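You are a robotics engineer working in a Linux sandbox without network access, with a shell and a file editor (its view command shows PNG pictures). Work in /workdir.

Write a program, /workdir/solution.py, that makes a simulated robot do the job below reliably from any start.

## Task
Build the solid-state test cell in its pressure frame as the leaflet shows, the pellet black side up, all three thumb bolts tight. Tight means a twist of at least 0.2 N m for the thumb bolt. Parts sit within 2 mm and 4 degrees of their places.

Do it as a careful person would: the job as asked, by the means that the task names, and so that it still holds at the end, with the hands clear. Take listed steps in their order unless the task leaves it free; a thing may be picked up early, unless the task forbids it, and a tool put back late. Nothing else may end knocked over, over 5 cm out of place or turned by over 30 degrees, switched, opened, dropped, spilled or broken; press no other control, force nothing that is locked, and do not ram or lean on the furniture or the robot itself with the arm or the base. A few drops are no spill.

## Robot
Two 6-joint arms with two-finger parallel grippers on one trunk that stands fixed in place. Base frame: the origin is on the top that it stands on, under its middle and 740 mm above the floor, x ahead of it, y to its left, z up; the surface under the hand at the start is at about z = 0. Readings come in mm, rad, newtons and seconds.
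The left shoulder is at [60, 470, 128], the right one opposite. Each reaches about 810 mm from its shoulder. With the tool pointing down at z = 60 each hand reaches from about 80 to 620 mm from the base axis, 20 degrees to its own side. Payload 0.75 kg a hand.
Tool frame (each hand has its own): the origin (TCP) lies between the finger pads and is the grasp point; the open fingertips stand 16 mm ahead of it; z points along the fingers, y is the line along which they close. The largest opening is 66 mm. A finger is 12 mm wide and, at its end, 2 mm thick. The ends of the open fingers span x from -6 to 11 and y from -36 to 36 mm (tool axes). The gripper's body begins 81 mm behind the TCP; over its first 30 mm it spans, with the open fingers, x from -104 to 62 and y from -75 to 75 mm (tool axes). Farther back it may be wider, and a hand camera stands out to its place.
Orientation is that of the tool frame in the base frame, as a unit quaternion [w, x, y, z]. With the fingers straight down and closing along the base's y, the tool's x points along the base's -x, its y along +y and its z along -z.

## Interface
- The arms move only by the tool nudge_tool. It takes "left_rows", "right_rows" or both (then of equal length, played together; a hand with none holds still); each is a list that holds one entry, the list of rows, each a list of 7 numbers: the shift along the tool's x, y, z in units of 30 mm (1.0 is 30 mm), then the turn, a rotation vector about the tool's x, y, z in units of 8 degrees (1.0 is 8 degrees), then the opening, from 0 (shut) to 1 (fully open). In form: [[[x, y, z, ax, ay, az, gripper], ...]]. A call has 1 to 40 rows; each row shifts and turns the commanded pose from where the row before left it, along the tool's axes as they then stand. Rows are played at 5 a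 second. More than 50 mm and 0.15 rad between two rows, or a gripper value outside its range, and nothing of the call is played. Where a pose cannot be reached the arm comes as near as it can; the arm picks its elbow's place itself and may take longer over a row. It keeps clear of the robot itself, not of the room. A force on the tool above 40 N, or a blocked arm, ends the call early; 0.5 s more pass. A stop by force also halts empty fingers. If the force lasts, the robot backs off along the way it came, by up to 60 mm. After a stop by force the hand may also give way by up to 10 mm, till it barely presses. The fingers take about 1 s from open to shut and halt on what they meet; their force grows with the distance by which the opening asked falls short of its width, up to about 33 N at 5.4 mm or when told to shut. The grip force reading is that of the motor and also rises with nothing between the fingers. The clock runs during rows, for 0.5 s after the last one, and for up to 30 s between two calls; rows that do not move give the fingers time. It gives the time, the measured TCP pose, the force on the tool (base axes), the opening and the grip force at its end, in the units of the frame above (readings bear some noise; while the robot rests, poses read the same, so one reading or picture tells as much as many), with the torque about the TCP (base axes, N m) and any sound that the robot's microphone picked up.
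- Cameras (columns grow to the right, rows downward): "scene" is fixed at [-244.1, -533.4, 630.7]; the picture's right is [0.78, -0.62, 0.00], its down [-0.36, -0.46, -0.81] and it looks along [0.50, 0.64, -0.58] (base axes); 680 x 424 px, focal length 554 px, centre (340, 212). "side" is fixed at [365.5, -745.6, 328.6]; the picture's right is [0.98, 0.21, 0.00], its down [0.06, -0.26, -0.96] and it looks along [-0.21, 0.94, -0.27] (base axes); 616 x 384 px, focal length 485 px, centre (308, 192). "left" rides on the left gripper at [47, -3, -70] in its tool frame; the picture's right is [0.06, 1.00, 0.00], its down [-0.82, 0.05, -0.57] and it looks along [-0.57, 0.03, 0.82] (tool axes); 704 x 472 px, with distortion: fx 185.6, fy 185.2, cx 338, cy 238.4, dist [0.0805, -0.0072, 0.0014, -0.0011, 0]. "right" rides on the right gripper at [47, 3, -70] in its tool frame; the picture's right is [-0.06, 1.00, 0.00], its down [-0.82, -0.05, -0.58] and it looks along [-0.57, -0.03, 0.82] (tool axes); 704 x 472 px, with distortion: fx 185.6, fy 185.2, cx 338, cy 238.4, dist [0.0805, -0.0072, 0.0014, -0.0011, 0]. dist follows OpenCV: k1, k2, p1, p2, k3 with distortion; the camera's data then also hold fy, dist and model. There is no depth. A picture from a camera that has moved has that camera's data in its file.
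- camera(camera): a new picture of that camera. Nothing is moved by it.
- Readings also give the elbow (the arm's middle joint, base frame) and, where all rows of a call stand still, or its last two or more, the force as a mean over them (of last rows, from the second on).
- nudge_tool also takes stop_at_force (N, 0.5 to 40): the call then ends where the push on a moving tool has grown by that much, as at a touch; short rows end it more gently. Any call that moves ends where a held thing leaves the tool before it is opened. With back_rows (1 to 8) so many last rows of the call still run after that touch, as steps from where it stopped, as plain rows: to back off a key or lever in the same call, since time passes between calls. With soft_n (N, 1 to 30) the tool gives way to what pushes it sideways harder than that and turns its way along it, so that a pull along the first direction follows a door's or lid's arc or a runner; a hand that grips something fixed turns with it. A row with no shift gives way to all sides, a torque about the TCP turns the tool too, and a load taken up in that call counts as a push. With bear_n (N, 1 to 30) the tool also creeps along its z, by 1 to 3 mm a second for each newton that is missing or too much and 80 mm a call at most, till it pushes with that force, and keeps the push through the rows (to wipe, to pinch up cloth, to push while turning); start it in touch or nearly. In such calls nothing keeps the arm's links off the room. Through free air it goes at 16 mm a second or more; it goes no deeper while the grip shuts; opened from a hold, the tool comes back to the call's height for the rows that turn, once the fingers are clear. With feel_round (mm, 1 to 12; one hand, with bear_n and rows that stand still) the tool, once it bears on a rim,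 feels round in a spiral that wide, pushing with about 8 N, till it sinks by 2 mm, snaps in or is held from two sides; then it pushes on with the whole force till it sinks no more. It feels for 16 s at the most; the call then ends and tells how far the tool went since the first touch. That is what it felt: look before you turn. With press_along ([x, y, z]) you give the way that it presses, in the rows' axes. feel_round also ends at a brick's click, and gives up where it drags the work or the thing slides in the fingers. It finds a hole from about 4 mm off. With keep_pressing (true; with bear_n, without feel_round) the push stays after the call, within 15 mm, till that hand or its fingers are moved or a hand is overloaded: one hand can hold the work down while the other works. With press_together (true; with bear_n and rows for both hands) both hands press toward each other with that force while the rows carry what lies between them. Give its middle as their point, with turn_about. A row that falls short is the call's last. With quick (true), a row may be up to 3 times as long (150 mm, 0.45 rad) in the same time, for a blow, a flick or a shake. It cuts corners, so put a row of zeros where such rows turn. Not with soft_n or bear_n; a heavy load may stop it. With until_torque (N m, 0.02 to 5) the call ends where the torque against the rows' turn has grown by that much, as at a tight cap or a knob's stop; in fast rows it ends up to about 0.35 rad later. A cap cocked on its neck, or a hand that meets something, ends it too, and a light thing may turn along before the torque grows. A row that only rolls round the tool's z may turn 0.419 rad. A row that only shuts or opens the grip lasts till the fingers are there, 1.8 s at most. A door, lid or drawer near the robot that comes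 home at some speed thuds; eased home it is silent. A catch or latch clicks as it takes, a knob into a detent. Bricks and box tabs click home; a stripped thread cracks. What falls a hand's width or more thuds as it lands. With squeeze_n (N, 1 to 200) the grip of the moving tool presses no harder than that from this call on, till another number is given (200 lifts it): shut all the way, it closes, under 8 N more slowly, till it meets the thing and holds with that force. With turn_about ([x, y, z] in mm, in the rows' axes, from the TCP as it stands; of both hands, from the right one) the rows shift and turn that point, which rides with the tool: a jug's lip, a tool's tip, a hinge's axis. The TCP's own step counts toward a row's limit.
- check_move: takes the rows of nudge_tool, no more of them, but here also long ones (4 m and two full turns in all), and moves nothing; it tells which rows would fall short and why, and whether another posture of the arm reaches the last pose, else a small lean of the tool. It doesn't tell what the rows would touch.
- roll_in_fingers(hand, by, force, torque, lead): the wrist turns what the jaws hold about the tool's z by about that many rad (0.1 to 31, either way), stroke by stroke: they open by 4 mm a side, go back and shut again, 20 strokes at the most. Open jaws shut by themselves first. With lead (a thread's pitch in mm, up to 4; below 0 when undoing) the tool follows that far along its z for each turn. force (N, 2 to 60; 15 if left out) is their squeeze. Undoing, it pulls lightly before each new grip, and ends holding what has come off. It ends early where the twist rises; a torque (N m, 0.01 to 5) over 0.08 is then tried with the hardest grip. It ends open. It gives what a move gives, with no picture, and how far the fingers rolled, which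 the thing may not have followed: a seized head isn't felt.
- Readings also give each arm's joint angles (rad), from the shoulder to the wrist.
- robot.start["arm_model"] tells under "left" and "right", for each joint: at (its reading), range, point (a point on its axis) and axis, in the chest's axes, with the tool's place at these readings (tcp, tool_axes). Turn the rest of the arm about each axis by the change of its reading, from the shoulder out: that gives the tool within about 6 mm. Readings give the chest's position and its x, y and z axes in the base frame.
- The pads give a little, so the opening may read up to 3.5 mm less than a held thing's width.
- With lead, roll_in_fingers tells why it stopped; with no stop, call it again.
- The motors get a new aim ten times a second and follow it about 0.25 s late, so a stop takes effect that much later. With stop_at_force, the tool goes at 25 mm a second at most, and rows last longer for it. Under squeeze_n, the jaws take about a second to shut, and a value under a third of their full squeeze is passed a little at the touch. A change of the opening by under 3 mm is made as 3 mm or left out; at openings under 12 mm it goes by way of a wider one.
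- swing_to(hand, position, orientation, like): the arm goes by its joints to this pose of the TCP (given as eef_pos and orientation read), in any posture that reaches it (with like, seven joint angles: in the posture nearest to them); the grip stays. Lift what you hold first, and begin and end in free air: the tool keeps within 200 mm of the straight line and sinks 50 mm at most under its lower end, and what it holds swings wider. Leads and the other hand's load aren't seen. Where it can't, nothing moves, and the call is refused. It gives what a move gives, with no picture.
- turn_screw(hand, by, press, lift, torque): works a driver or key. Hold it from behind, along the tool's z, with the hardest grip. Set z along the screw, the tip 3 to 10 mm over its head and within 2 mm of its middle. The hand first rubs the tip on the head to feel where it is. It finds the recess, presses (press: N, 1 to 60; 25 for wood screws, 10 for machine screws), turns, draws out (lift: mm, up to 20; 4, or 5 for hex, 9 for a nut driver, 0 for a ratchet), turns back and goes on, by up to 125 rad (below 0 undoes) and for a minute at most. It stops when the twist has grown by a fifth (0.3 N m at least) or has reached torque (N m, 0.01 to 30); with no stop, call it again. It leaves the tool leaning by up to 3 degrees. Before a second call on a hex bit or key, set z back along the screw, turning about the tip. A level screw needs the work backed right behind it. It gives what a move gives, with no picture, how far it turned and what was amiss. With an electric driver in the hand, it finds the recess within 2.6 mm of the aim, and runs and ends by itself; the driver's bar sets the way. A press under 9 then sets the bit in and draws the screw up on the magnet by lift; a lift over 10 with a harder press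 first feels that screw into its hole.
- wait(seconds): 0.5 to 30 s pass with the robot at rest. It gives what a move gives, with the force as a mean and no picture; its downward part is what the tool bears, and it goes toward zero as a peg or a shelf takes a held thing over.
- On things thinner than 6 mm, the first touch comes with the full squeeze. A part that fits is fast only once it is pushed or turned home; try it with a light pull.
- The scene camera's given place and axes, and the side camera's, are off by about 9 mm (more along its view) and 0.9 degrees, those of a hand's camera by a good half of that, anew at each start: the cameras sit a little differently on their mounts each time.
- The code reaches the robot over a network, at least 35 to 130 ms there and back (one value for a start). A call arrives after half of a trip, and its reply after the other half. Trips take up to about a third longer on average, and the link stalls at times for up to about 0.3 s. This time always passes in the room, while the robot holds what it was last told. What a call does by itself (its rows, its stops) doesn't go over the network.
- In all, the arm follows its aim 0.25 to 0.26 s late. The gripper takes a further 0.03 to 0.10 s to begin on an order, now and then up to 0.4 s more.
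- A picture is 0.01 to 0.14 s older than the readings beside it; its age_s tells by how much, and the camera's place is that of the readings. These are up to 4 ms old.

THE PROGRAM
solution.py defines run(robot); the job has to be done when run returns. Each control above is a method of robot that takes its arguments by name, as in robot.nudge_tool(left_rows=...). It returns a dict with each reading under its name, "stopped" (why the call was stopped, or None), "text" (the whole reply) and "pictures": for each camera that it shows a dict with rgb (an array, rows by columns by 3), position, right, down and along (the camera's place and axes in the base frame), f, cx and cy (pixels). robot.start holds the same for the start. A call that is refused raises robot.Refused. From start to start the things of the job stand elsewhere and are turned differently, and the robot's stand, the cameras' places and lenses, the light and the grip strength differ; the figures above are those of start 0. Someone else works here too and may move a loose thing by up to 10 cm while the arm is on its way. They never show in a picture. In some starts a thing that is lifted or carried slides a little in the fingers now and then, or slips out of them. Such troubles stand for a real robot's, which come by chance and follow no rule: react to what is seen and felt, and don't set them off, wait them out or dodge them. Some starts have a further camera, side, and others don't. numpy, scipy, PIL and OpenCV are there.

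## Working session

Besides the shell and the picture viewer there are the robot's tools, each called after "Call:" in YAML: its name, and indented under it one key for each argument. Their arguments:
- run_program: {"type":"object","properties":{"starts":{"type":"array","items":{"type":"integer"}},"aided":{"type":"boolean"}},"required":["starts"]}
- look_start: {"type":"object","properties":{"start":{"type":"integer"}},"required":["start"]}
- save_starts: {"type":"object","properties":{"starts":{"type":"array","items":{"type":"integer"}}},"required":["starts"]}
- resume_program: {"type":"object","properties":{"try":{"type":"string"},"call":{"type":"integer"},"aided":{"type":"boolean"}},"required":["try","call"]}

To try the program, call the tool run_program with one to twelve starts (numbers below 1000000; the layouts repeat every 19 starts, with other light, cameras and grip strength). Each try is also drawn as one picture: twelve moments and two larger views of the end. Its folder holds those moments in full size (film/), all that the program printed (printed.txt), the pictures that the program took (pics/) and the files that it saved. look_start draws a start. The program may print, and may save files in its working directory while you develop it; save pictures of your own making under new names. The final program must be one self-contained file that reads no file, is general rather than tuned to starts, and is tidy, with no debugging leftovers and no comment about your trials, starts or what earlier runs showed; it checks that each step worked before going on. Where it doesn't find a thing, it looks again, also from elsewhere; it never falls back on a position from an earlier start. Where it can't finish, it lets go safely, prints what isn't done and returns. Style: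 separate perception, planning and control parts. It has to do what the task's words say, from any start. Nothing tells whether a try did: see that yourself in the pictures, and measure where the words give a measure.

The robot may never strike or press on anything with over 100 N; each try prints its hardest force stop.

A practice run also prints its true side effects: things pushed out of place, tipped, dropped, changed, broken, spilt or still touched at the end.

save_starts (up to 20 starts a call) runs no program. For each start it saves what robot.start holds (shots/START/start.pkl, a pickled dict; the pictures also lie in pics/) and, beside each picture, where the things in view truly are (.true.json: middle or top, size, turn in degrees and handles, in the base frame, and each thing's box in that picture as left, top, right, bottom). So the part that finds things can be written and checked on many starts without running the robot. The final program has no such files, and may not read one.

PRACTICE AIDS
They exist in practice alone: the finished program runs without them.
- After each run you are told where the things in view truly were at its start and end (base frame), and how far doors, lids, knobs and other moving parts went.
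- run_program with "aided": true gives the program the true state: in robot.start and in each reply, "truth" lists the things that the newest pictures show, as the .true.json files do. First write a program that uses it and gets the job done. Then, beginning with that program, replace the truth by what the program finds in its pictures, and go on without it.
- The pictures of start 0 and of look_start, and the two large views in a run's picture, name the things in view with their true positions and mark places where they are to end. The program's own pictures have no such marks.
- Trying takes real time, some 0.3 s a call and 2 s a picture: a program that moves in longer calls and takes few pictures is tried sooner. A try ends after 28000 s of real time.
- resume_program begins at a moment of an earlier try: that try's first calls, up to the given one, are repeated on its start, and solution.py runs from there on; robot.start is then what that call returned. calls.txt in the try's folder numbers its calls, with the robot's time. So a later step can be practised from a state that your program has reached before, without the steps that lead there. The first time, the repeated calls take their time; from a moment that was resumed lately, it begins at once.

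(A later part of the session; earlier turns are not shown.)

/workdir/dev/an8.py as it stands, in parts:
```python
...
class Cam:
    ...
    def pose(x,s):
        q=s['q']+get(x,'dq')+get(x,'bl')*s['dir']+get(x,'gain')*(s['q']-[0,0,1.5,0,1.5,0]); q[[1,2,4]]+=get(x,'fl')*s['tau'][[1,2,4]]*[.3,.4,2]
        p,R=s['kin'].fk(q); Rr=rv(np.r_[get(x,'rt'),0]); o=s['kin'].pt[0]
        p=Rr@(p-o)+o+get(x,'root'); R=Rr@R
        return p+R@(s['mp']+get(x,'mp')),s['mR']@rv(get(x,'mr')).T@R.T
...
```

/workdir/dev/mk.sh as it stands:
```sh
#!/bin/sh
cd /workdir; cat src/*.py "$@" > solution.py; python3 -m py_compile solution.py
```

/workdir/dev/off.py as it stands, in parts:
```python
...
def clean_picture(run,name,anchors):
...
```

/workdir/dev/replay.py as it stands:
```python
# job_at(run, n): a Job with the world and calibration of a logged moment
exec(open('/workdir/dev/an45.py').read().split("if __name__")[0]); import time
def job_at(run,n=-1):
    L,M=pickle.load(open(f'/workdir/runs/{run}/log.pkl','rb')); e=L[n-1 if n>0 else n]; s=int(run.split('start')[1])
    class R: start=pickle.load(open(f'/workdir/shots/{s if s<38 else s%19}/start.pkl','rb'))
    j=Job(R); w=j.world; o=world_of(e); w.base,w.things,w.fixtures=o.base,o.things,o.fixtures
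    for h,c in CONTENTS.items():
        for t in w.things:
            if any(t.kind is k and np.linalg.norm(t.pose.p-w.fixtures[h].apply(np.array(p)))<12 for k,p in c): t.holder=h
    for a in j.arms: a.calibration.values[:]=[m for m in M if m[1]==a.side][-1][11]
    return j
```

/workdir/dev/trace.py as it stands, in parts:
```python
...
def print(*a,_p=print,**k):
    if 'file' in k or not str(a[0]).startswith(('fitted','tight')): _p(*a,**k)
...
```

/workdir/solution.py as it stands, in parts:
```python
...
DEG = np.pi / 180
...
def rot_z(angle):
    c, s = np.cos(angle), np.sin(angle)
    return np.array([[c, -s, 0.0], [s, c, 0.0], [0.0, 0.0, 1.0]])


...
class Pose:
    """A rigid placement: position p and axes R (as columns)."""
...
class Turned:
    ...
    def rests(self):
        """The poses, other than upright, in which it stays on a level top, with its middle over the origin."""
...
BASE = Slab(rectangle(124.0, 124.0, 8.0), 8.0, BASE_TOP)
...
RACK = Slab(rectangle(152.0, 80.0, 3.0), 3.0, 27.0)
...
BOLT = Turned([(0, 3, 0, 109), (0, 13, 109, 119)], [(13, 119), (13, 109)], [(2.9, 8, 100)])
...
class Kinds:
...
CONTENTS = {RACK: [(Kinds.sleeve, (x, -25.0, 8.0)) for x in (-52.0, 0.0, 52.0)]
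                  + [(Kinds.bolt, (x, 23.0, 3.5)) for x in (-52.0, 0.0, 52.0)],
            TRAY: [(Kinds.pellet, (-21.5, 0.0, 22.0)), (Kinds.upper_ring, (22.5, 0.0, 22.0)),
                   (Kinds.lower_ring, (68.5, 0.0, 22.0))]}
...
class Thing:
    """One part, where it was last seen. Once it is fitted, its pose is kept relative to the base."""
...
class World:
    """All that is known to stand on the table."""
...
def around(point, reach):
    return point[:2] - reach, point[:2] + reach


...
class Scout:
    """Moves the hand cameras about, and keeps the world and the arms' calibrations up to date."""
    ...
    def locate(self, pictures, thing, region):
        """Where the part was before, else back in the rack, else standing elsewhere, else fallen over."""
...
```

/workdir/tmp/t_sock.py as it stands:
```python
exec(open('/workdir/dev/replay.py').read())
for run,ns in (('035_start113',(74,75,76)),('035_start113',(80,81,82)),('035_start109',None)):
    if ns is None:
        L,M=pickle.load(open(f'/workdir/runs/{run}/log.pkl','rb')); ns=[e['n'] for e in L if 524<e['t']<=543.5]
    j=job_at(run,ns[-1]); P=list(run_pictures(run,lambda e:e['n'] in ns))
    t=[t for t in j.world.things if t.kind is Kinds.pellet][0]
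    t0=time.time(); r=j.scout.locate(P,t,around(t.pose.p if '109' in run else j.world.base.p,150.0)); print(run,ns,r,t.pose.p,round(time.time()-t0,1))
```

View /workdir/runs/036_start202/film.png

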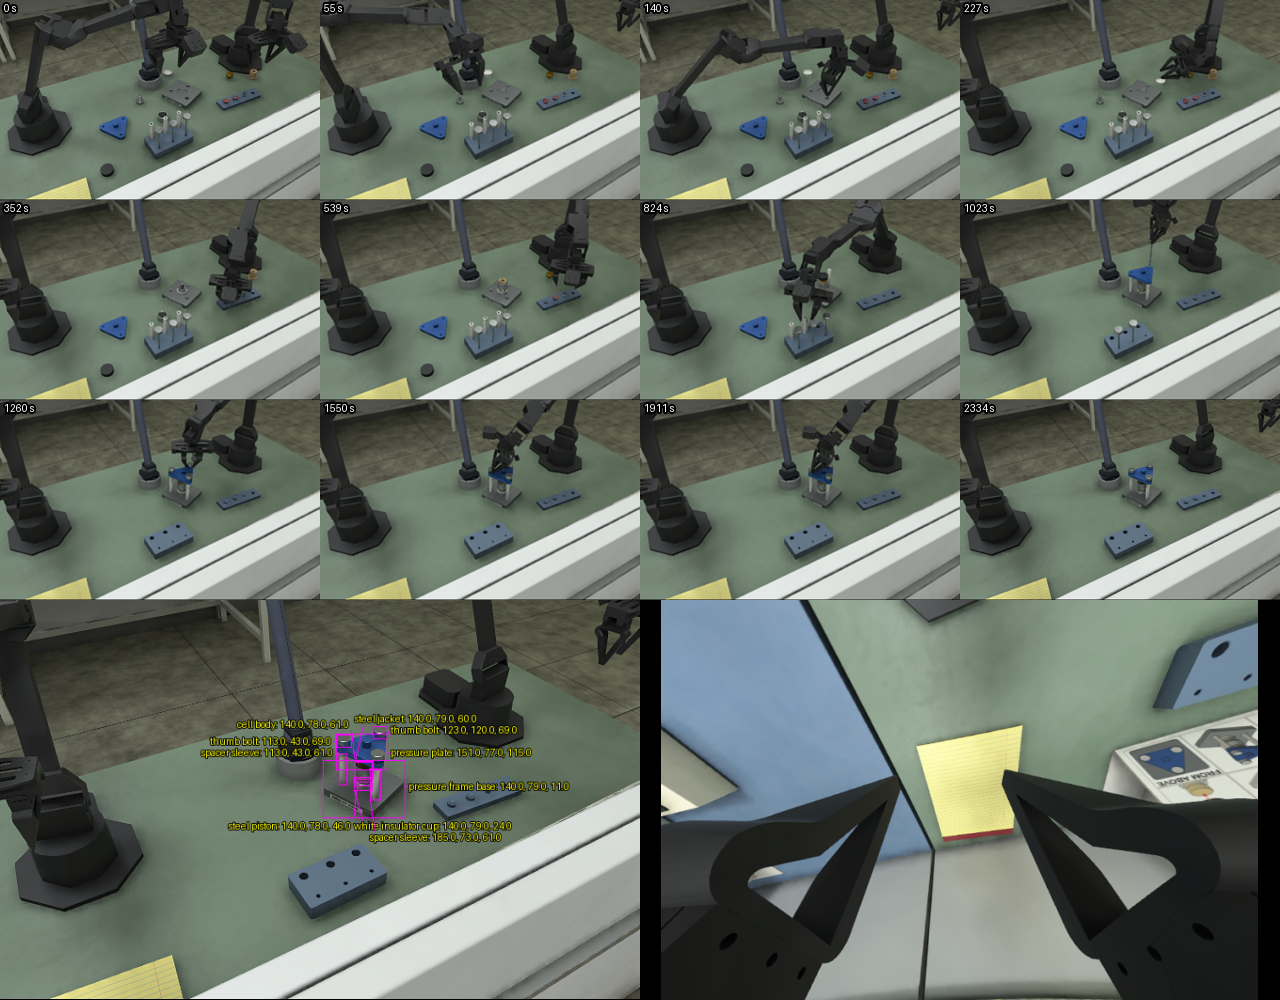

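```bash
cd /workdir; timeout 100 python3 tmp/t_sock.py; cat > tmp/t_loc.py <<'EOF'
exec(open('/workdir/dev/off.py').read())
rack=Pose([255,-77,0],rot_z(-87*DEG))@Pose([0,25,0]); base=Pose([244,105,0],rot_z(1*DEG))
for names in (['879_left','882_left','885_left'],['888_left','891_left','894_left','918_right','921_right','924_right']):
    P=[clean_picture('036_start209',n,[(RACK,rack),(BASE,base)]) for n in names]
    for lost in (False,True):
        w=World(); w.base=base; w.fixtures[RACK]=rack
        w.things=[Thing(k,rack@Pose(p),RACK) for k,p in CONTENTS[RACK] if k is Kinds.bolt]; t=w.things[0]
        if lost: t.pose,t.holder=Pose([290,170,0])@BOLT.rests[0],None
        t0=time.time(); r=Scout([],w).locate(P,t,around(t.pose.p,150.0)); print(len(names),lost,r,t.pose.p,t.pose.fallen,t.holder is RACK,round(time.time()-t0,1))
EOF
timeout 100 python3 tmp/t_loc.py; sh dev/mk.sh; cp solution.py tmp/clean_037.py; rm -rf tmp/src_037; cp -r src tmp/src_037; grep -c "pickle\|truth\|open(" solution.py
```

```text
035_start113 (74, 75, 76) False [422.01 215.31  22.  ] 1.4
035_start113 (80, 81, 82) True [286.94 -79.38  21.  ] 1.1
035_start109 [77, 78, 79] True [297.43 211.04  22.  ] 0.1
3 False True [300.21 -22.56   3.5 ] False True 0.2
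3 True True [300.21 -22.56   3.5 ] False True 0.1
6 False True [300.21 -22.56   3.5 ] False True 6.0
6 True True [300.21 -22.56   3.5 ] False True 4.3
0
```

Call:
run_program:
  starts: [209,212,213,214,215,216,217,218,219,220,221]

```text
start 209: the program ran to its end; ended at 1763 s after 1216 calls; force stops 0; side effects: none; picture: runs/037_start209/film.png
truly, at the start (base frame, mm): pressure frame base middle [244.0, 105.0, 11.0], turned 1.0 degrees; white insulator cup middle [195.0, 322.0, 7.0], turned -180.0 degrees; steel piston middle [198.0, 261.0, 19.0], turned 146.0 degrees; seal ring middle [324.0, 256.0, 24.0], turned -91.0 degrees; cell body middle [-4.0, 295.0, 19.0], turned 170.0 degrees; steel jacket middle [136.0, -28.0, 12.0], turned 67.0 degrees; cell pellet middle [325.0, 300.0, 25.0], turned -91.0 degrees; seal ring middle [323.0, 210.0, 24.0], turned -91.0 degrees; brass piston middle [318.0, 545.0, 12.0], turned -144.0 degrees; black insulator cap middle [391.0, -222.0, 7.0], turned -67.0 degrees; pressure plate middle [111.0, -152.0, 14.0], turned -51.0 degrees; spacer sleeve middle [252.0, -25.0, 54.0], turned -87.0 degrees; spacer sleeve middle [255.0, -77.0, 54.0], turned -87.0 degrees; spacer sleeve middle [258.0, -129.0, 54.0], turned -87.0 degrees; thumb bolt middle [299.0, -23.0, 63.0], turned -87.0 degrees; thumb bolt middle [304.0, -76.0, 63.0], turned -87.0 degrees
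truly, at the end (base frame, mm): pressure frame base middle [244.0, 104.0, 11.0], turned 0.0 degrees; white insulator cup middle [244.0, 105.0, 24.0], turned -148.0 degrees; steel piston middle [244.0, 105.0, 46.0], turned 177.0 degrees; cell body middle [244.0, 105.0, 61.0], turned 173.0 degrees; steel jacket middle [244.0, 105.0, 60.0], turned -6.0 degrees; brass piston middle [245.0, 105.0, 83.0], turned 140.0 degrees; black insulator cap middle [244.0, 104.0, 98.0], turned -22.0 degrees; pressure plate middle [254.0, 99.0, 115.0], turned -121.0 degrees; spacer sleeve middle [244.0, 149.0, 61.0], turned -149.0 degrees; spacer sleeve middle [205.0, 82.0, 61.0], turned -176.0 degrees; spacer sleeve middle [283.0, 82.0, 61.0], turned -37.0 degrees; thumb bolt middle [244.0, 149.0, 69.0], turned 31.0 degrees; thumb bolt middle [205.0, 82.0, 69.0], turned 31.0 degrees; thumb bolt middle [283.0, 82.0, 69.0], turned 47.0 degrees; notepad middle [468.0, -450.0, 4.0], turned -95.0 degrees; cell parts board middle [324.0, 279.0, 13.0], turned -91.0 degrees
fitted: white cup
fitted: steel piston
fitted: lower seal ring
fitted: cell body
fitted: steel jacket
fitted: pellet
fitted: upper seal ring
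fitted: brass piston
fitted: black cap
fitted: spacer sleeve
fitted: spacer sleeve
fitted: spacer sleeve
fitted: pressure plate
fitted: thumb bolt
fitted: thumb bolt
fitted: thumb bolt
tight: thumb bolt
tight: thumb bolt
tight: thumb bolt

start 212: the program ran to its end; ended at 1521 s after 1145 calls; force stops 0; side effects: none; picture: runs/037_start212/film.png
truly, at the start (base frame, mm): pressure frame base middle [225.0, 6.0, 11.0], turned 49.0 degrees; white insulator cup middle [320.0, 415.0, 7.0], turned -26.0 degrees; steel piston middle [211.0, 314.0, 19.0], turned -75.0 degrees; seal ring middle [363.0, 198.0, 24.0], turned -99.0 degrees; cell body middle [195.0, 160.0, 19.0], turned 62.0 degrees; steel jacket middle [362.0, 51.0, 12.0], turned -13.0 degrees; cell pellet middle [370.0, 242.0, 25.0], turned -99.0 degrees; seal ring middle [355.0, 153.0, 24.0], turned -99.0 degrees; brass piston middle [526.0, 305.0, 12.0], turned 107.0 degrees; black insulator cap middle [358.0, -66.0, 7.0], turned -93.0 degrees; pressure plate middle [69.0, -268.0, 14.0], turned 82.0 degrees; spacer sleeve middle [272.0, -136.0, 54.0], turned -113.0 degrees; spacer sleeve middle [252.0, -184.0, 54.0], turned -113.0 degrees; spacer sleeve middle [231.0, -232.0, 54.0], turned -113.0 degrees; thumb bolt middle [315.0, -155.0, 63.0], turned -113.0 degrees; thumb bolt middle [296.0, -204.0, 63.0], turned -113.0 degrees
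truly, at the end (base frame, mm): pressure frame base middle [224.0, 6.0, 11.0], turned 50.0 degrees; white insulator cup middle [224.0, 5.0, 24.0], turned -56.0 degrees; steel piston middle [224.0, 5.0, 46.0], turned -104.0 degrees; cell body middle [224.0, 5.0, 61.0], turned 49.0 degrees; steel jacket middle [224.0, 5.0, 60.0], turned -25.0 degrees; brass piston middle [224.0, 5.0, 83.0], turned -26.0 degrees; black insulator cap middle [224.0, 5.0, 98.0], turned -75.0 degrees; pressure plate middle [222.0, -6.0, 115.0], turned 170.0 degrees; spacer sleeve middle [216.0, -38.0, 61.0], turned -24.0 degrees; spacer sleeve middle [266.0, 21.0, 61.0], turned -67.0 degrees; spacer sleeve middle [190.0, 35.0, 61.0], turned 8.0 degrees; thumb bolt middle [216.0, -38.0, 69.0], turned 35.0 degrees; thumb bolt middle [266.0, 21.0, 69.0], turned 23.0 degrees; thumb bolt middle [190.0, 35.0, 69.0], turned 51.0 degrees; notepad middle [518.0, -550.0, 4.0], turned -95.0 degrees; cell parts board middle [365.0, 221.0, 13.0], turned -100.0 degrees
fitted: white cup
fitted: steel piston
fitted: lower seal ring
fitted: cell body
fitted: steel jacket
fitted: pellet
fitted: upper seal ring
fitted: brass piston
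fitted: black cap
fitted: spacer sleeve
fitted: spacer sleeve
fitted: spacer sleeve
fitted: pressure plate
fitted: thumb bolt
fitted: thumb bolt
fitted: thumb bolt
tight: thumb bolt
tight: thumb bolt
tight: thumb bolt

start 213: the program ran to its end; ended at 1903 s after 1382 calls; force stops 0; side effects: none; picture: runs/037_start213/film.png
truly, at the start (base frame, mm): pressure frame base middle [210.0, -86.0, 11.0], turned 146.0 degrees; white insulator cup middle [186.0, 81.0, 7.0], turned -14.0 degrees; steel piston middle [192.0, 316.0, 19.0], turned -7.0 degrees; seal ring middle [273.0, 89.0, 24.0], turned -91.0 degrees; cell body middle [-49.0, 221.0, 19.0], turned 150.0 degrees; steel jacket middle [74.0, 168.0, 12.0], turned -168.0 degrees; cell pellet middle [274.0, 133.0, 25.0], turned -91.0 degrees; seal ring middle [272.0, 43.0, 24.0], turned -91.0 degrees; brass piston middle [159.0, 165.0, 12.0], turned -6.0 degrees; black insulator cap middle [410.0, -360.0, 7.0], turned 177.0 degrees; pressure plate middle [-74.0, -165.0, 14.0], turned -109.0 degrees; spacer sleeve middle [232.0, -226.0, 54.0], turned -99.0 degrees; spacer sleeve middle [224.0, -278.0, 54.0], turned -99.0 degrees; spacer sleeve middle [215.0, -329.0, 54.0], turned -99.0 degrees; thumb bolt middle [278.0, -234.0, 63.0], turned -99.0 degrees; thumb bolt middle [271.0, -287.0, 63.0], turned -99.0 degrees
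truly, at the end (base frame, mm): pressure frame base middle [210.0, -87.0, 11.0], turned 146.0 degrees; white insulator cup middle [210.0, -87.0, 24.0], turned -14.0 degrees; steel piston middle [210.0, -87.0, 46.0], turned -38.0 degrees; seal ring middle [210.0, -87.0, 80.0], turned -107.0 degrees; cell body middle [210.0, -87.0, 61.0], turned -105.0 degrees; steel jacket middle [210.0, -88.0, 60.0], turned -79.0 degrees; seal ring middle [210.0, -87.0, 41.0], turned -105.0 degrees; brass piston middle [210.0, -87.0, 83.0], turned -6.0 degrees; black insulator cap middle [210.0, -87.0, 98.0], turned -86.0 degrees; pressure plate middle [221.0, -87.0, 115.0], turned -94.0 degrees; spacer sleeve middle [190.0, -46.0, 61.0], turned 109.0 degrees; spacer sleeve middle [185.0, -124.0, 61.0], turned -41.0 degrees; spacer sleeve middle [255.0, -89.0, 61.0], turned -84.0 degrees; thumb bolt middle [190.0, -46.0, 69.0], turned 49.0 degrees; thumb bolt middle [185.0, -124.0, 69.0], turned 52.0 degrees; thumb bolt middle [255.0, -89.0, 69.0], turned 37.0 degrees
fitted: white cup
fitted: steel piston
fitted: lower seal ring
fitted: cell body
fitted: steel jacket
fitted: pellet
fitted: upper seal ring
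fitted: brass piston
fitted: black cap
trouble: the right hand is held back by something
trouble: the right hand is held back by something
trouble: the spacer sleeve is not where it was
fitted: spacer sleeve
fitted: spacer sleeve
fitted: spacer sleeve
fitted: pressure plate
fitted: thumb bolt
fitted: thumb bolt
fitted: thumb bolt
tight: thumb bolt
tight: thumb bolt
tight: thumb bolt

start 214: the program ran to its end; ended at 1727 s after 1248 calls; force stops 0; side effects: none; picture: runs/037_start214/film.png
truly, at the start (base frame, mm): pressure frame base middle [272.0, -32.0, 11.0], turned 102.0 degrees; white insulator cup middle [465.0, 249.0, 7.0], turned 84.0 degrees; steel piston middle [277.0, 159.0, 19.0], turned 139.0 degrees; seal ring middle [362.0, 171.0, 24.0], turned -98.0 degrees; cell body middle [88.0, -14.0, 19.0], turned 101.0 degrees; steel jacket middle [416.0, -26.0, 12.0], turned 80.0 degrees; cell pellet middle [368.0, 214.0, 25.0], turned -98.0 degrees; seal ring middle [356.0, 125.0, 24.0], turned -98.0 degrees; brass piston middle [360.0, 350.0, 12.0], turned 35.0 degrees; black insulator cap middle [195.0, -163.0, 7.0], turned -104.0 degrees; pressure plate middle [220.0, -365.0, 14.0], turned 133.0 degrees; spacer sleeve middle [352.0, -193.0, 54.0], turned -69.0 degrees; spacer sleeve middle [371.0, -242.0, 54.0], turned -69.0 degrees; spacer sleeve middle [389.0, -291.0, 54.0], turned -69.0 degrees; thumb bolt middle [396.0, -177.0, 63.0], turned -69.0 degrees; thumb bolt middle [417.0, -226.0, 63.0], turned -69.0 degrees
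truly, at the end (base frame, mm): pressure frame base middle [272.0, -32.0, 11.0], turned 102.0 degrees; white insulator cup middle [271.0, -32.0, 24.0], turned 0.0 degrees; steel piston middle [271.0, -32.0, 46.0], turned 136.0 degrees; seal ring middle [271.0, -33.0, 80.0], turned -114.0 degrees; cell body middle [271.0, -33.0, 61.0], turned -3.0 degrees; steel jacket middle [271.0, -33.0, 60.0], turned 96.0 degrees; seal ring middle [272.0, -33.0, 41.0], turned -115.0 degrees; brass piston middle [272.0, -33.0, 83.0], turned -8.0 degrees; black insulator cap middle [272.0, -33.0, 98.0], turned -130.0 degrees; pressure plate middle [279.0, -40.0, 115.0], turned -139.0 degrees; spacer sleeve middle [302.0, -66.0, 61.0], turned 18.0 degrees; spacer sleeve middle [228.0, -41.0, 61.0], turned -87.0 degrees; spacer sleeve middle [286.0, 11.0, 61.0], turned -45.0 degrees; thumb bolt middle [302.0, -66.0, 69.0], turned 63.0 degrees; thumb bolt middle [228.0, -41.0, 69.0], turned 80.0 degrees; thumb bolt middle [286.0, 11.0, 69.0], turned 83.0 degrees
trouble: the white cup is not where it was
fitted: white cup
fitted: steel piston
fitted: lower seal ring
fitted: cell body
fitted: steel jacket
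fitted: pellet
fitted: upper seal ring
fitted: brass piston
fitted: black cap
fitted: spacer sleeve
fitted: spacer sleeve
fitted: spacer sleeve
fitted: pressure plate
fitted: thumb bolt
fitted: thumb bolt
fitted: thumb bolt
tight: thumb bolt
tight: thumb bolt
tight: thumb bolt

start 215: the program ran to its end; ended at 1602 s after 1128 calls; force stops 0; side effects: none; picture: runs/037_start215/film.png
truly, at the start (base frame, mm): pressure frame base middle [234.0, -20.0, 11.0], turned -87.0 degrees; white insulator cup middle [220.0, 207.0, 7.0], turned 11.0 degrees; steel piston middle [85.0, 259.0, 19.0], turned -145.0 degrees; seal ring middle [376.0, 165.0, 24.0], turned -99.0 degrees; cell body middle [85.0, 99.0, 19.0], turned 150.0 degrees; steel jacket middle [302.0, 305.0, 12.0], turned 92.0 degrees; cell pellet middle [383.0, 208.0, 25.0], turned -99.0 degrees; seal ring middle [369.0, 119.0, 24.0], turned -99.0 degrees; brass piston middle [169.0, 357.0, 12.0], turned 152.0 degrees; black insulator cap middle [497.0, -279.0, 7.0], turned -156.0 degrees; pressure plate middle [44.0, -202.0, 14.0], turned 51.0 degrees; spacer sleeve middle [313.0, -158.0, 54.0], turned -110.0 degrees; spacer sleeve middle [296.0, -206.0, 54.0], turned -110.0 degrees; spacer sleeve middle [278.0, -255.0, 54.0], turned -110.0 degrees; thumb bolt middle [357.0, -174.0, 63.0], turned -110.0 degrees; thumb bolt middle [341.0, -224.0, 63.0], turned -110.0 degrees
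truly, at the end (base frame, mm): pressure frame base middle [234.0, -20.0, 11.0], turned -87.0 degrees; white insulator cup middle [234.0, -21.0, 24.0], turned -5.0 degrees; steel piston middle [234.0, -21.0, 46.0], turned -55.0 degrees; seal ring middle [234.0, -21.0, 80.0], turned -100.0 degrees; cell body middle [234.0, -21.0, 61.0], turned -134.0 degrees; steel jacket middle [234.0, -21.0, 60.0], turned 47.0 degrees; seal ring middle [234.0, -21.0, 41.0], turned -127.0 degrees; brass piston middle [234.0, -21.0, 83.0], turned 122.0 degrees; black insulator cap middle [234.0, -21.0, 98.0], turned -95.0 degrees; pressure plate middle [229.0, -31.0, 115.0], turned 153.0 degrees; spacer sleeve middle [214.0, -61.0, 61.0], turned -22.0 degrees; spacer sleeve middle [279.0, -18.0, 61.0], turned -95.0 degrees; spacer sleeve middle [210.0, 17.0, 61.0], turned -4.0 degrees; thumb bolt middle [210.0, 17.0, 69.0], turned 41.0 degrees; thumb bolt middle [214.0, -61.0, 69.0], turned 15.0 degrees; thumb bolt middle [279.0, -18.0, 69.0], turned 33.0 degrees
fitted: white cup
fitted: steel piston
fitted: lower seal ring
fitted: cell body
fitted: steel jacket
fitted: pellet
fitted: upper seal ring
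fitted: brass piston
fitted: black cap
fitted: spacer sleeve
fitted: spacer sleeve
fitted: spacer sleeve
trouble: the pressure plate is not where it was
fitted: pressure plate
fitted: thumb bolt
fitted: thumb bolt
fitted: thumb bolt
tight: thumb bolt
tight: thumb bolt
tight: thumb bolt

start 216: the program ran to its end; ended at 1578 s after 1112 calls; force stops 0; side effects: none; picture: runs/037_start216/film.png
truly, at the start (base frame, mm): pressure frame base middle [284.0, 17.0, 11.0], turned 18.0 degrees; white insulator cup middle [163.0, 204.0, 7.0], turned -90.0 degrees; steel piston middle [46.0, 234.0, 19.0], turned 22.0 degrees; seal ring middle [319.0, 189.0, 24.0], turned -96.0 degrees; cell body middle [233.0, 276.0, 19.0], turned -80.0 degrees; steel jacket middle [406.0, -18.0, 12.0], turned 135.0 degrees; cell pellet middle [324.0, 233.0, 25.0], turned -96.0 degrees; seal ring middle [315.0, 144.0, 24.0], turned -96.0 degrees; brass piston middle [433.0, 380.0, 12.0], turned 176.0 degrees; black insulator cap middle [183.0, -143.0, 7.0], turned -101.0 degrees; pressure plate middle [241.0, -295.0, 14.0], turned 20.0 degrees; spacer sleeve middle [385.0, -119.0, 54.0], turned -92.0 degrees; spacer sleeve middle [383.0, -171.0, 54.0], turned -92.0 degrees; spacer sleeve middle [382.0, -223.0, 54.0], turned -92.0 degrees; thumb bolt middle [432.0, -121.0, 63.0], turned -92.0 degrees; thumb bolt middle [432.0, -174.0, 63.0], turned -92.0 degrees
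truly, at the end (base frame, mm): pressure frame base middle [284.0, 17.0, 11.0], turned 19.0 degrees; white insulator cup middle [283.0, 17.0, 24.0], turned -75.0 degrees; steel piston middle [283.0, 17.0, 46.0], turned -7.0 degrees; cell body middle [283.0, 17.0, 61.0], turned -93.0 degrees; steel jacket middle [282.0, 18.0, 60.0], turned 135.0 degrees; brass piston middle [283.0, 17.0, 83.0], turned 131.0 degrees; black insulator cap middle [283.0, 17.0, 98.0], turned -116.0 degrees; pressure plate middle [280.0, 27.0, 115.0], turned 19.0 degrees; spacer sleeve middle [328.0, 8.0, 61.0], turned 73.0 degrees; spacer sleeve middle [254.0, -16.0, 61.0], turned -48.0 degrees; spacer sleeve middle [269.0, 59.0, 61.0], turned -15.0 degrees; thumb bolt middle [254.0, -17.0, 69.0], turned 42.0 degrees; thumb bolt middle [328.0, 8.0, 69.0], turned 57.0 degrees; thumb bolt middle [269.0, 60.0, 69.0], turned 58.0 degrees; notepad middle [568.0, -500.0, 4.0], turned -95.0 degrees; cell parts board middle [321.0, 211.0, 13.0], turned -96.0 degrees
fitted: white cup
fitted: steel piston
fitted: lower seal ring
fitted: cell body
fitted: steel jacket
fitted: pellet
fitted: upper seal ring
fitted: brass piston
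fitted: black cap
fitted: spacer sleeve
fitted: spacer sleeve
fitted: spacer sleeve
fitted: pressure plate
fitted: thumb bolt
fitted: thumb bolt
fitted: thumb bolt
tight: thumb bolt
tight: thumb bolt
tight: thumb bolt

start 217: the program ran to its end; ended at 1821 s after 1274 calls; force stops 0; side effects: none; picture: runs/037_start217/film.png
truly, at the start (base frame, mm): pressure frame base middle [146.0, 86.0, 11.0], turned -75.0 degrees; white insulator cup middle [160.0, 229.0, 7.0], turned 72.0 degrees; steel piston middle [10.0, 266.0, 19.0], turned -155.0 degrees; seal ring middle [307.0, 248.0, 24.0], turned -100.0 degrees; cell body middle [347.0, 135.0, 19.0], turned -3.0 degrees; steel jacket middle [187.0, -59.0, 12.0], turned 45.0 degrees; cell pellet middle [314.0, 291.0, 25.0], turned -100.0 degrees; seal ring middle [299.0, 202.0, 24.0], turned -100.0 degrees; brass piston middle [217.0, 360.0, 12.0], turned -55.0 degrees; black insulator cap middle [248.0, -319.0, 7.0], turned -162.0 degrees; pressure plate middle [134.0, -254.0, 14.0], turned 46.0 degrees; spacer sleeve middle [315.0, -76.0, 54.0], turned -90.0 degrees; spacer sleeve middle [315.0, -128.0, 54.0], turned -90.0 degrees; spacer sleeve middle [315.0, -180.0, 54.0], turned -90.0 degrees; thumb bolt middle [361.0, -77.0, 63.0], turned -90.0 degrees; thumb bolt middle [363.0, -129.0, 63.0], turned -90.0 degrees
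truly, at the end (base frame, mm): pressure frame base middle [146.0, 85.0, 11.0], turned -76.0 degrees; white insulator cup middle [146.0, 85.0, 24.0], turned 131.0 degrees; steel piston middle [146.0, 86.0, 46.0], turned 176.0 degrees; cell body middle [146.0, 86.0, 61.0], turned 41.0 degrees; steel jacket middle [146.0, 86.0, 60.0], turned -1.0 degrees; brass piston middle [147.0, 86.0, 83.0], turned -41.0 degrees; black insulator cap middle [147.0, 85.0, 98.0], turned 152.0 degrees; pressure plate middle [157.0, 88.0, 115.0], turned -76.0 degrees; spacer sleeve middle [115.0, 118.0, 61.0], turned 106.0 degrees; spacer sleeve middle [134.0, 42.0, 61.0], turned -19.0 degrees; spacer sleeve middle [190.0, 96.0, 61.0], turned -19.0 degrees; thumb bolt middle [115.0, 118.0, 69.0], turned -67.0 degrees; thumb bolt middle [190.0, 96.0, 69.0], turned 75.0 degrees; thumb bolt middle [134.0, 42.0, 69.0], turned 98.0 degrees; notepad middle [468.0, -500.0, 4.0], turned -95.0 degrees; cell parts board middle [310.0, 269.0, 13.0], turned -100.0 degrees
fitted: white cup
fitted: steel piston
fitted: lower seal ring
fitted: cell body
fitted: steel jacket
fitted: pellet
fitted: upper seal ring
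fitted: brass piston
fitted: black cap
fitted: spacer sleeve
fitted: spacer sleeve
fitted: spacer sleeve
fitted: pressure plate
fitted: thumb bolt
fitted: thumb bolt
fitted: thumb bolt
tight: thumb bolt
tight: thumb bolt
tight: thumb bolt

start 218: the program ran to its end; ended at 2239 s after 1700 calls; force stops 0; side effects: none; picture: runs/037_start218/film.png
truly, at the start (base frame, mm): pressure frame base middle [154.0, -108.0, 11.0], turned -153.0 degrees; white insulator cup middle [-72.0, -84.0, 7.0], turned -56.0 degrees; steel piston middle [-20.0, 182.0, 19.0], turned -12.0 degrees; seal ring middle [271.0, 113.0, 24.0], turned -123.0 degrees; cell body middle [112.0, 31.0, 19.0], turned 114.0 degrees; steel jacket middle [292.0, -43.0, 12.0], turned -162.0 degrees; cell pellet middle [295.0, 150.0, 25.0], turned -123.0 degrees; seal ring middle [246.0, 74.0, 24.0], turned -123.0 degrees; brass piston middle [466.0, 100.0, 12.0], turned 166.0 degrees; black insulator cap middle [357.0, -233.0, 7.0], turned 158.0 degrees; pressure plate middle [4.0, -306.0, 14.0], turned -52.0 degrees; spacer sleeve middle [254.0, -355.0, 54.0], turned -102.0 degrees; spacer sleeve middle [244.0, -406.0, 54.0], turned -102.0 degrees; spacer sleeve middle [233.0, -457.0, 54.0], turned -102.0 degrees; thumb bolt middle [300.0, -365.0, 63.0], turned -102.0 degrees; thumb bolt middle [291.0, -418.0, 63.0], turned -102.0 degrees
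truly, at the end (base frame, mm): pressure frame base middle [154.0, -109.0, 11.0], turned -153.0 degrees; white insulator cup middle [154.0, -109.0, 24.0], turned 15.0 degrees; steel piston middle [154.0, -109.0, 46.0], turned 33.0 degrees; seal ring middle [154.0, -109.0, 80.0], turned -95.0 degrees; cell body middle [154.0, -109.0, 61.0], turned 146.0 degrees; steel jacket middle [154.0, -109.0, 60.0], turned 153.0 degrees; brass piston middle [154.0, -109.0, 83.0], turned 105.0 degrees; black insulator cap middle [154.0, -109.0, 98.0], turned 6.0 degrees; pressure plate middle [160.0, -99.0, 115.0], turned -33.0 degrees; spacer sleeve middle [179.0, -71.0, 61.0], turned -151.0 degrees; spacer sleeve middle [174.0, -148.0, 61.0], turned 1.0 degrees; spacer sleeve middle [109.0, -106.0, 61.0], turned -87.0 degrees; thumb bolt middle [174.0, -149.0, 69.0], turned 75.0 degrees; thumb bolt middle [109.0, -106.0, 69.0], turned 152.0 degrees; thumb bolt middle [179.0, -71.0, 69.0], turned 92.0 degrees; bolt holder middle [267.0, -411.0, 15.0], turned -102.0 degrees
trouble: the right arm was stopped: stopped in row 29 (right hand): the held thing left the tool; the commanded pose is now the measured one
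fitted: white cup
fitted: steel piston
fitted: lower seal ring
fitted: cell body
fitted: steel jacket
fitted: pellet
fitted: upper seal ring
fitted: brass piston
fitted: black cap
trouble: the spacer sleeve is not where it was
fitted: spacer sleeve
fitted: spacer sleeve
fitted: spacer sleeve
trouble: the right arm was stopped: stopped in row 6 (right hand): the held thing left the tool; the commanded pose is now the measured one
fitted: pressure plate
fitted: thumb bolt
fitted: thumb bolt
fitted: thumb bolt
tight: thumb bolt
tight: thumb bolt
tight: thumb bolt

start 219: the program ran to its end; ended at 1943 s after 1370 calls; force stops 0; side effects: none; picture: runs/037_start219/film.png
truly, at the start (base frame, mm): pressure frame base middle [341.0, -12.0, 11.0], turned -113.0 degrees; white insulator cup middle [148.0, -66.0, 7.0], turned -15.0 degrees; steel piston middle [237.0, 168.0, 19.0], turned -168.0 degrees; seal ring middle [350.0, 179.0, 24.0], turned -90.0 degrees; cell body middle [91.0, -5.0, 19.0], turned -93.0 degrees; steel jacket middle [196.0, 56.0, 12.0], turned 65.0 degrees; cell pellet middle [350.0, 223.0, 25.0], turned -90.0 degrees; seal ring middle [350.0, 133.0, 24.0], turned -90.0 degrees; brass piston middle [500.0, 212.0, 12.0], turned 117.0 degrees; black insulator cap middle [80.0, -137.0, 7.0], turned 74.0 degrees; pressure plate middle [201.0, -359.0, 14.0], turned -100.0 degrees; spacer sleeve middle [324.0, -224.0, 54.0], turned -67.0 degrees; spacer sleeve middle [344.0, -271.0, 54.0], turned -67.0 degrees; spacer sleeve middle [365.0, -319.0, 54.0], turned -67.0 degrees; thumb bolt middle [367.0, -205.0, 63.0], turned -67.0 degrees; thumb bolt middle [389.0, -253.0, 63.0], turned -67.0 degrees
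truly, at the end (base frame, mm): pressure frame base middle [341.0, -13.0, 11.0], turned -114.0 degrees; white insulator cup middle [341.0, -13.0, 24.0], turned 30.0 degrees; steel piston middle [341.0, -13.0, 46.0], turned -169.0 degrees; seal ring middle [342.0, -13.0, 80.0], turned -107.0 degrees; cell body middle [342.0, -13.0, 61.0], turned -107.0 degrees; steel jacket middle [342.0, -13.0, 60.0], turned 50.0 degrees; seal ring middle [342.0, -14.0, 41.0], turned -104.0 degrees; brass piston middle [342.0, -14.0, 83.0], turned 163.0 degrees; black insulator cap middle [341.0, -14.0, 98.0], turned -28.0 degrees; pressure plate middle [339.0, -2.0, 115.0], turned 6.0 degrees; spacer sleeve middle [336.0, 32.0, 61.0], turned -25.0 degrees; spacer sleeve middle [304.0, -40.0, 61.0], turned -39.0 degrees; spacer sleeve middle [382.0, -32.0, 61.0], turned -106.0 degrees; thumb bolt middle [382.0, -32.0, 69.0], turned 70.0 degrees; thumb bolt middle [336.0, 31.0, 69.0], turned 65.0 degrees; thumb bolt middle [304.0, -40.0, 69.0], turned 38.0 degrees
fitted: white cup
fitted: steel piston
fitted: lower seal ring
fitted: cell body
fitted: steel jacket
fitted: pellet
fitted: upper seal ring
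fitted: brass piston
fitted: black cap
fitted: spacer sleeve
fitted: spacer sleeve
fitted: spacer sleeve
trouble: the pressure plate hangs askew in the fingers
trouble: the pressure plate hangs askew in the fingers
fitted: pressure plate
fitted: thumb bolt
fitted: thumb bolt
fitted: thumb bolt
tight: thumb bolt
tight: thumb bolt
tight: thumb bolt

start 220: the program ran to its end; ended at 1823 s after 1298 calls; force stops 0; side effects: none; picture: runs/037_start220/film.png
truly, at the start (base frame, mm): pressure frame base middle [177.0, -76.0, 11.0], turned -170.0 degrees; white insulator cup middle [46.0, 242.0, 7.0], turned 150.0 degrees; steel piston middle [330.0, 239.0, 19.0], turned 158.0 degrees; seal ring middle [200.0, 114.0, 24.0], turned -90.0 degrees; cell body middle [229.0, 313.0, 19.0], turned -124.0 degrees; steel jacket middle [-66.0, 168.0, 12.0], turned 12.0 degrees; cell pellet middle [200.0, 158.0, 25.0], turned -90.0 degrees; seal ring middle [200.0, 68.0, 24.0], turned -90.0 degrees; brass piston middle [104.0, 138.0, 12.0], turned 173.0 degrees; black insulator cap middle [87.0, 44.0, 7.0], turned 110.0 degrees; pressure plate middle [-37.0, -327.0, 14.0], turned 175.0 degrees; spacer sleeve middle [161.0, -227.0, 54.0], turned -112.0 degrees; spacer sleeve middle [141.0, -275.0, 54.0], turned -112.0 degrees; spacer sleeve middle [122.0, -323.0, 54.0], turned -112.0 degrees; thumb bolt middle [204.0, -245.0, 63.0], turned -112.0 degrees; thumb bolt middle [186.0, -295.0, 63.0], turned -112.0 degrees
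truly, at the end (base frame, mm): pressure frame base middle [177.0, -75.0, 11.0], turned -170.0 degrees; white insulator cup middle [177.0, -76.0, 24.0], turned -150.0 degrees; steel piston middle [177.0, -75.0, 46.0], turned -155.0 degrees; seal ring middle [177.0, -75.0, 80.0], turned 1.0 degrees; cell body middle [177.0, -75.0, 61.0], turned -49.0 degrees; steel jacket middle [177.0, -75.0, 60.0], turned 97.0 degrees; seal ring middle [177.0, -75.0, 41.0], turned -150.0 degrees; brass piston middle [177.0, -75.0, 83.0], turned -157.0 degrees; black insulator cap middle [177.0, -75.0, 98.0], turned 126.0 degrees; pressure plate middle [166.0, -72.0, 115.0], turned 70.0 degrees; spacer sleeve middle [134.0, -60.0, 61.0], turned 130.0 degrees; spacer sleeve middle [211.0, -47.0, 61.0], turned -172.0 degrees; spacer sleeve middle [184.0, -120.0, 61.0], turned -142.0 degrees; thumb bolt middle [135.0, -60.0, 69.0], turned 103.0 degrees; thumb bolt middle [185.0, -120.0, 69.0], turned 22.0 degrees; thumb bolt middle [211.0, -47.0, 69.0], turned 23.0 degrees
fitted: white cup
fitted: steel piston
fitted: lower seal ring
fitted: cell body
fitted: steel jacket
fitted: pellet
fitted: upper seal ring
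fitted: brass piston
fitted: black cap
trouble: the right arm has fallen short
fitted: spacer sleeve
fitted: spacer sleeve
fitted: spacer sleeve
fitted: pressure plate
fitted: thumb bolt
fitted: thumb bolt
fitted: thumb bolt
tight: thumb bolt
tight: thumb bolt
tight: thumb bolt

start 221: the program ran to its end; ended at 1917 s after 1393 calls; force stops 0; side effects: none; picture: runs/037_start221/film.png
truly, at the start (base frame, mm): pressure frame base middle [140.0, 78.0, 11.0], turned 23.0 degrees; white insulator cup middle [-18.0, 104.0, 7.0], turned 158.0 degrees; steel piston middle [94.0, -92.0, 19.0], turned 114.0 degrees; seal ring middle [276.0, 244.0, 24.0], turned -93.0 degrees; cell body middle [188.0, 426.0, 19.0], turned 0.0 degrees; steel jacket middle [221.0, -58.0, 12.0], turned 16.0 degrees; cell pellet middle [279.0, 288.0, 25.0], turned -93.0 degrees; seal ring middle [274.0, 198.0, 24.0], turned -93.0 degrees; brass piston middle [139.0, 333.0, 12.0], turned 53.0 degrees; black insulator cap middle [335.0, -318.0, 7.0], turned 1.0 degrees; pressure plate middle [176.0, -219.0, 14.0], turned 32.0 degrees; spacer sleeve middle [303.0, -43.0, 54.0], turned -89.0 degrees; spacer sleeve middle [305.0, -95.0, 54.0], turned -89.0 degrees; spacer sleeve middle [306.0, -147.0, 54.0], turned -89.0 degrees; thumb bolt middle [350.0, -43.0, 63.0], turned -89.0 degrees; thumb bolt middle [353.0, -96.0, 63.0], turned -89.0 degrees
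truly, at the end (base frame, mm): pressure frame base middle [140.0, 79.0, 11.0], turned 23.0 degrees; white insulator cup middle [140.0, 78.0, 24.0], turned -168.0 degrees; steel piston middle [140.0, 78.0, 46.0], turned 115.0 degrees; seal ring middle [140.0, 78.0, 80.0], turned -50.0 degrees; cell body middle [140.0, 78.0, 61.0], turned -15.0 degrees; steel jacket middle [141.0, 78.0, 60.0], turned -43.0 degrees; cell pellet middle [141.0, 78.0, 68.0], turned -64.0 degrees; seal ring middle [140.0, 78.0, 41.0], turned -47.0 degrees; brass piston middle [141.0, 78.0, 83.0], turned 98.0 degrees; black insulator cap middle [141.0, 78.0, 98.0], turned -45.0 degrees; pressure plate middle [136.0, 89.0, 115.0], turned 22.0 degrees; spacer sleeve middle [123.0, 120.0, 61.0], turned -148.0 degrees; spacer sleeve middle [113.0, 43.0, 61.0], turned 168.0 degrees; spacer sleeve middle [185.0, 73.0, 61.0], turned 15.0 degrees; thumb bolt middle [123.0, 120.0, 69.0], turned -43.0 degrees; thumb bolt middle [113.0, 43.0, 69.0], turned -73.0 degrees
fitted: white cup
fitted: steel piston
fitted: lower seal ring
fitted: cell body
fitted: steel jacket
fitted: pellet
fitted: upper seal ring
fitted: brass piston
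fitted: black cap
fitted: spacer sleeve
fitted: spacer sleeve
fitted: spacer sleeve
trouble: the pressure plate is not where it was
fitted: pressure plate
fitted: thumb bolt
fitted: thumb bolt
fitted: thumb bolt
tight: thumb bolt
tight: thumb bolt
tight: thumb bolt
```

```bash
cd /workdir; cmp solution.py runs/037_start221/solution.py && echo same file; grep -n "^import\|^from" solution.py; grep -c "pickle\|truth\|open(" solution.py; python3 - <<'EOF'
import glob,os,cv2,numpy as np,json
B={212:(224,5),213:(210,-87),214:(271,-32),215:(234,-21),216:(283,17),217:(146,86),218:(154,-109),219:(341,-13),220:(177,-75),221:(140,78)}
rows=[[],[]]
for s,b in B.items():
    files=sorted((f for f in glob.glob(f'runs/037_start{s}/pics/*.png') if not os.path.basename(f).startswith('000')),key=lambda f:int(os.path.basename(f).split('_')[0]))
    hits=[]
    for i,f in enumerate(files):
        p=json.load(open(f[:-3]+'json'))['position']
        if np.hypot(p[0]-b[0],p[1]-b[1])>85 or not 135<p[2]<215: continue
        c=np.ascontiguousarray(cv2.imread(f)[::-1,::-1][235:345,315:425]); v=c.astype(float)
        if ((v[...,2]>1.9*v[...,1])&(v[...,2]>70)).sum()>120: hits.append((i,p[2],c,os.path.basename(f)))
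    first=[h for h in hits if h[0]<=hits[0][0]+4 and h[1]<175][-1] if hits[0][1]<185 else hits[0]
    first=max((h for k,h in enumerate(hits) if h[0]-hits[0][0]==k),key=lambda h:h[0])
    for row,h in zip(rows,(first,hits[-1])):
        im=cv2.resize(h[2],(250,250),interpolation=cv2.INTER_CUBIC); cv2.putText(im,f'{s} {h[3][:-4]}',(3,14),0,.5,(0,255,255),1); row.append(im)
cv2.imwrite('tmp/final_check.png',np.vstack([np.hstack(r[i:i+5]) for r in rows for i in (0,5)]))
EOF
```

```text
same file
9:from contextlib import contextmanager
10:from dataclasses import dataclass, replace
11:from functools import cached_property, lru_cache
12:from itertools import chain, islice, product, takewhile
14:import cv2
15:import numpy as np
16:from scipy.optimize import least_squares
17:from scipy.spatial import ConvexHull, KDTree
18:from scipy.spatial.transform import Rotation
0
```

View /workdir/tmp/final_check.png

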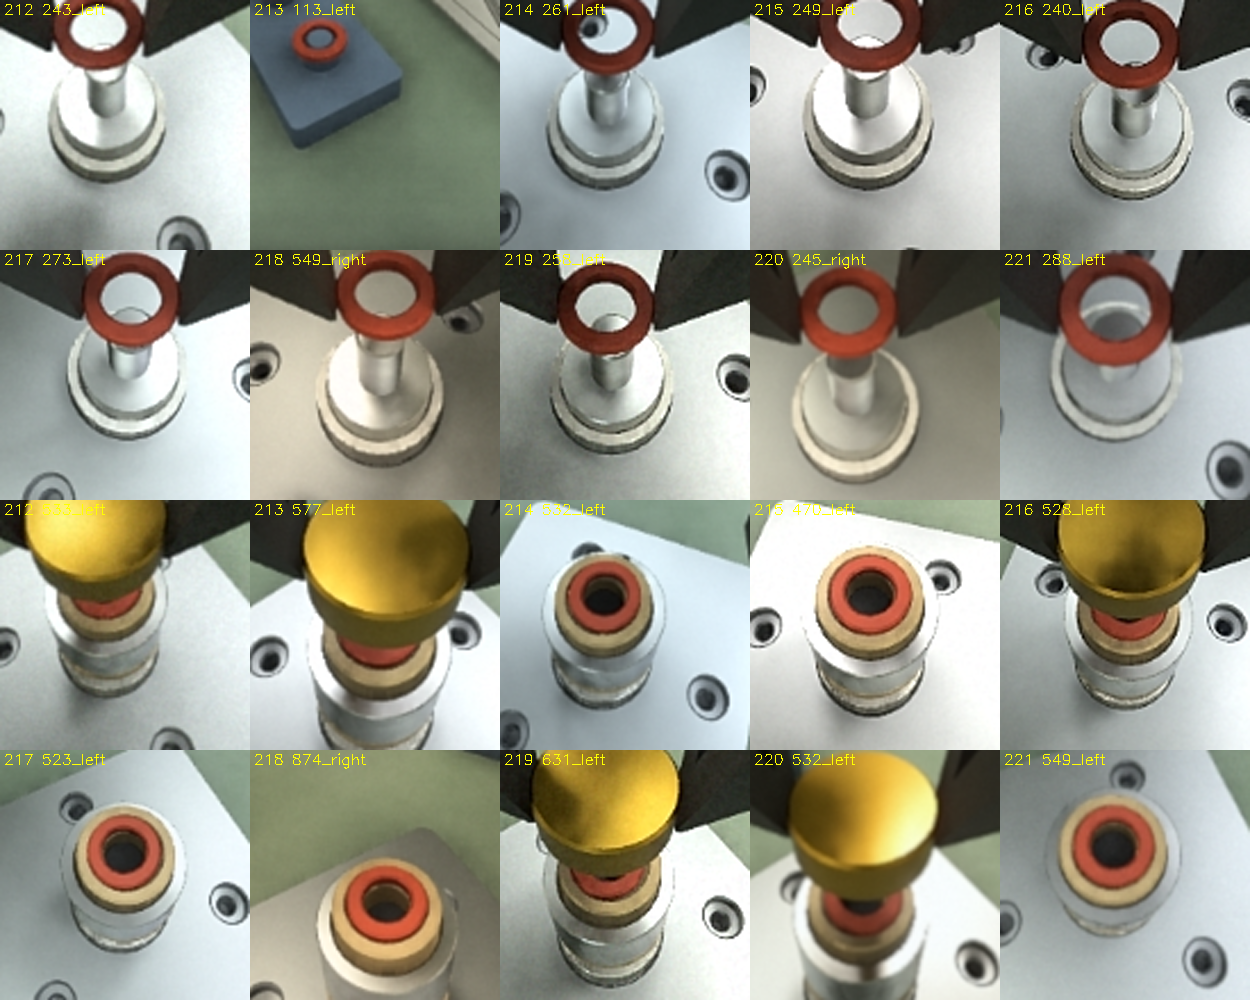

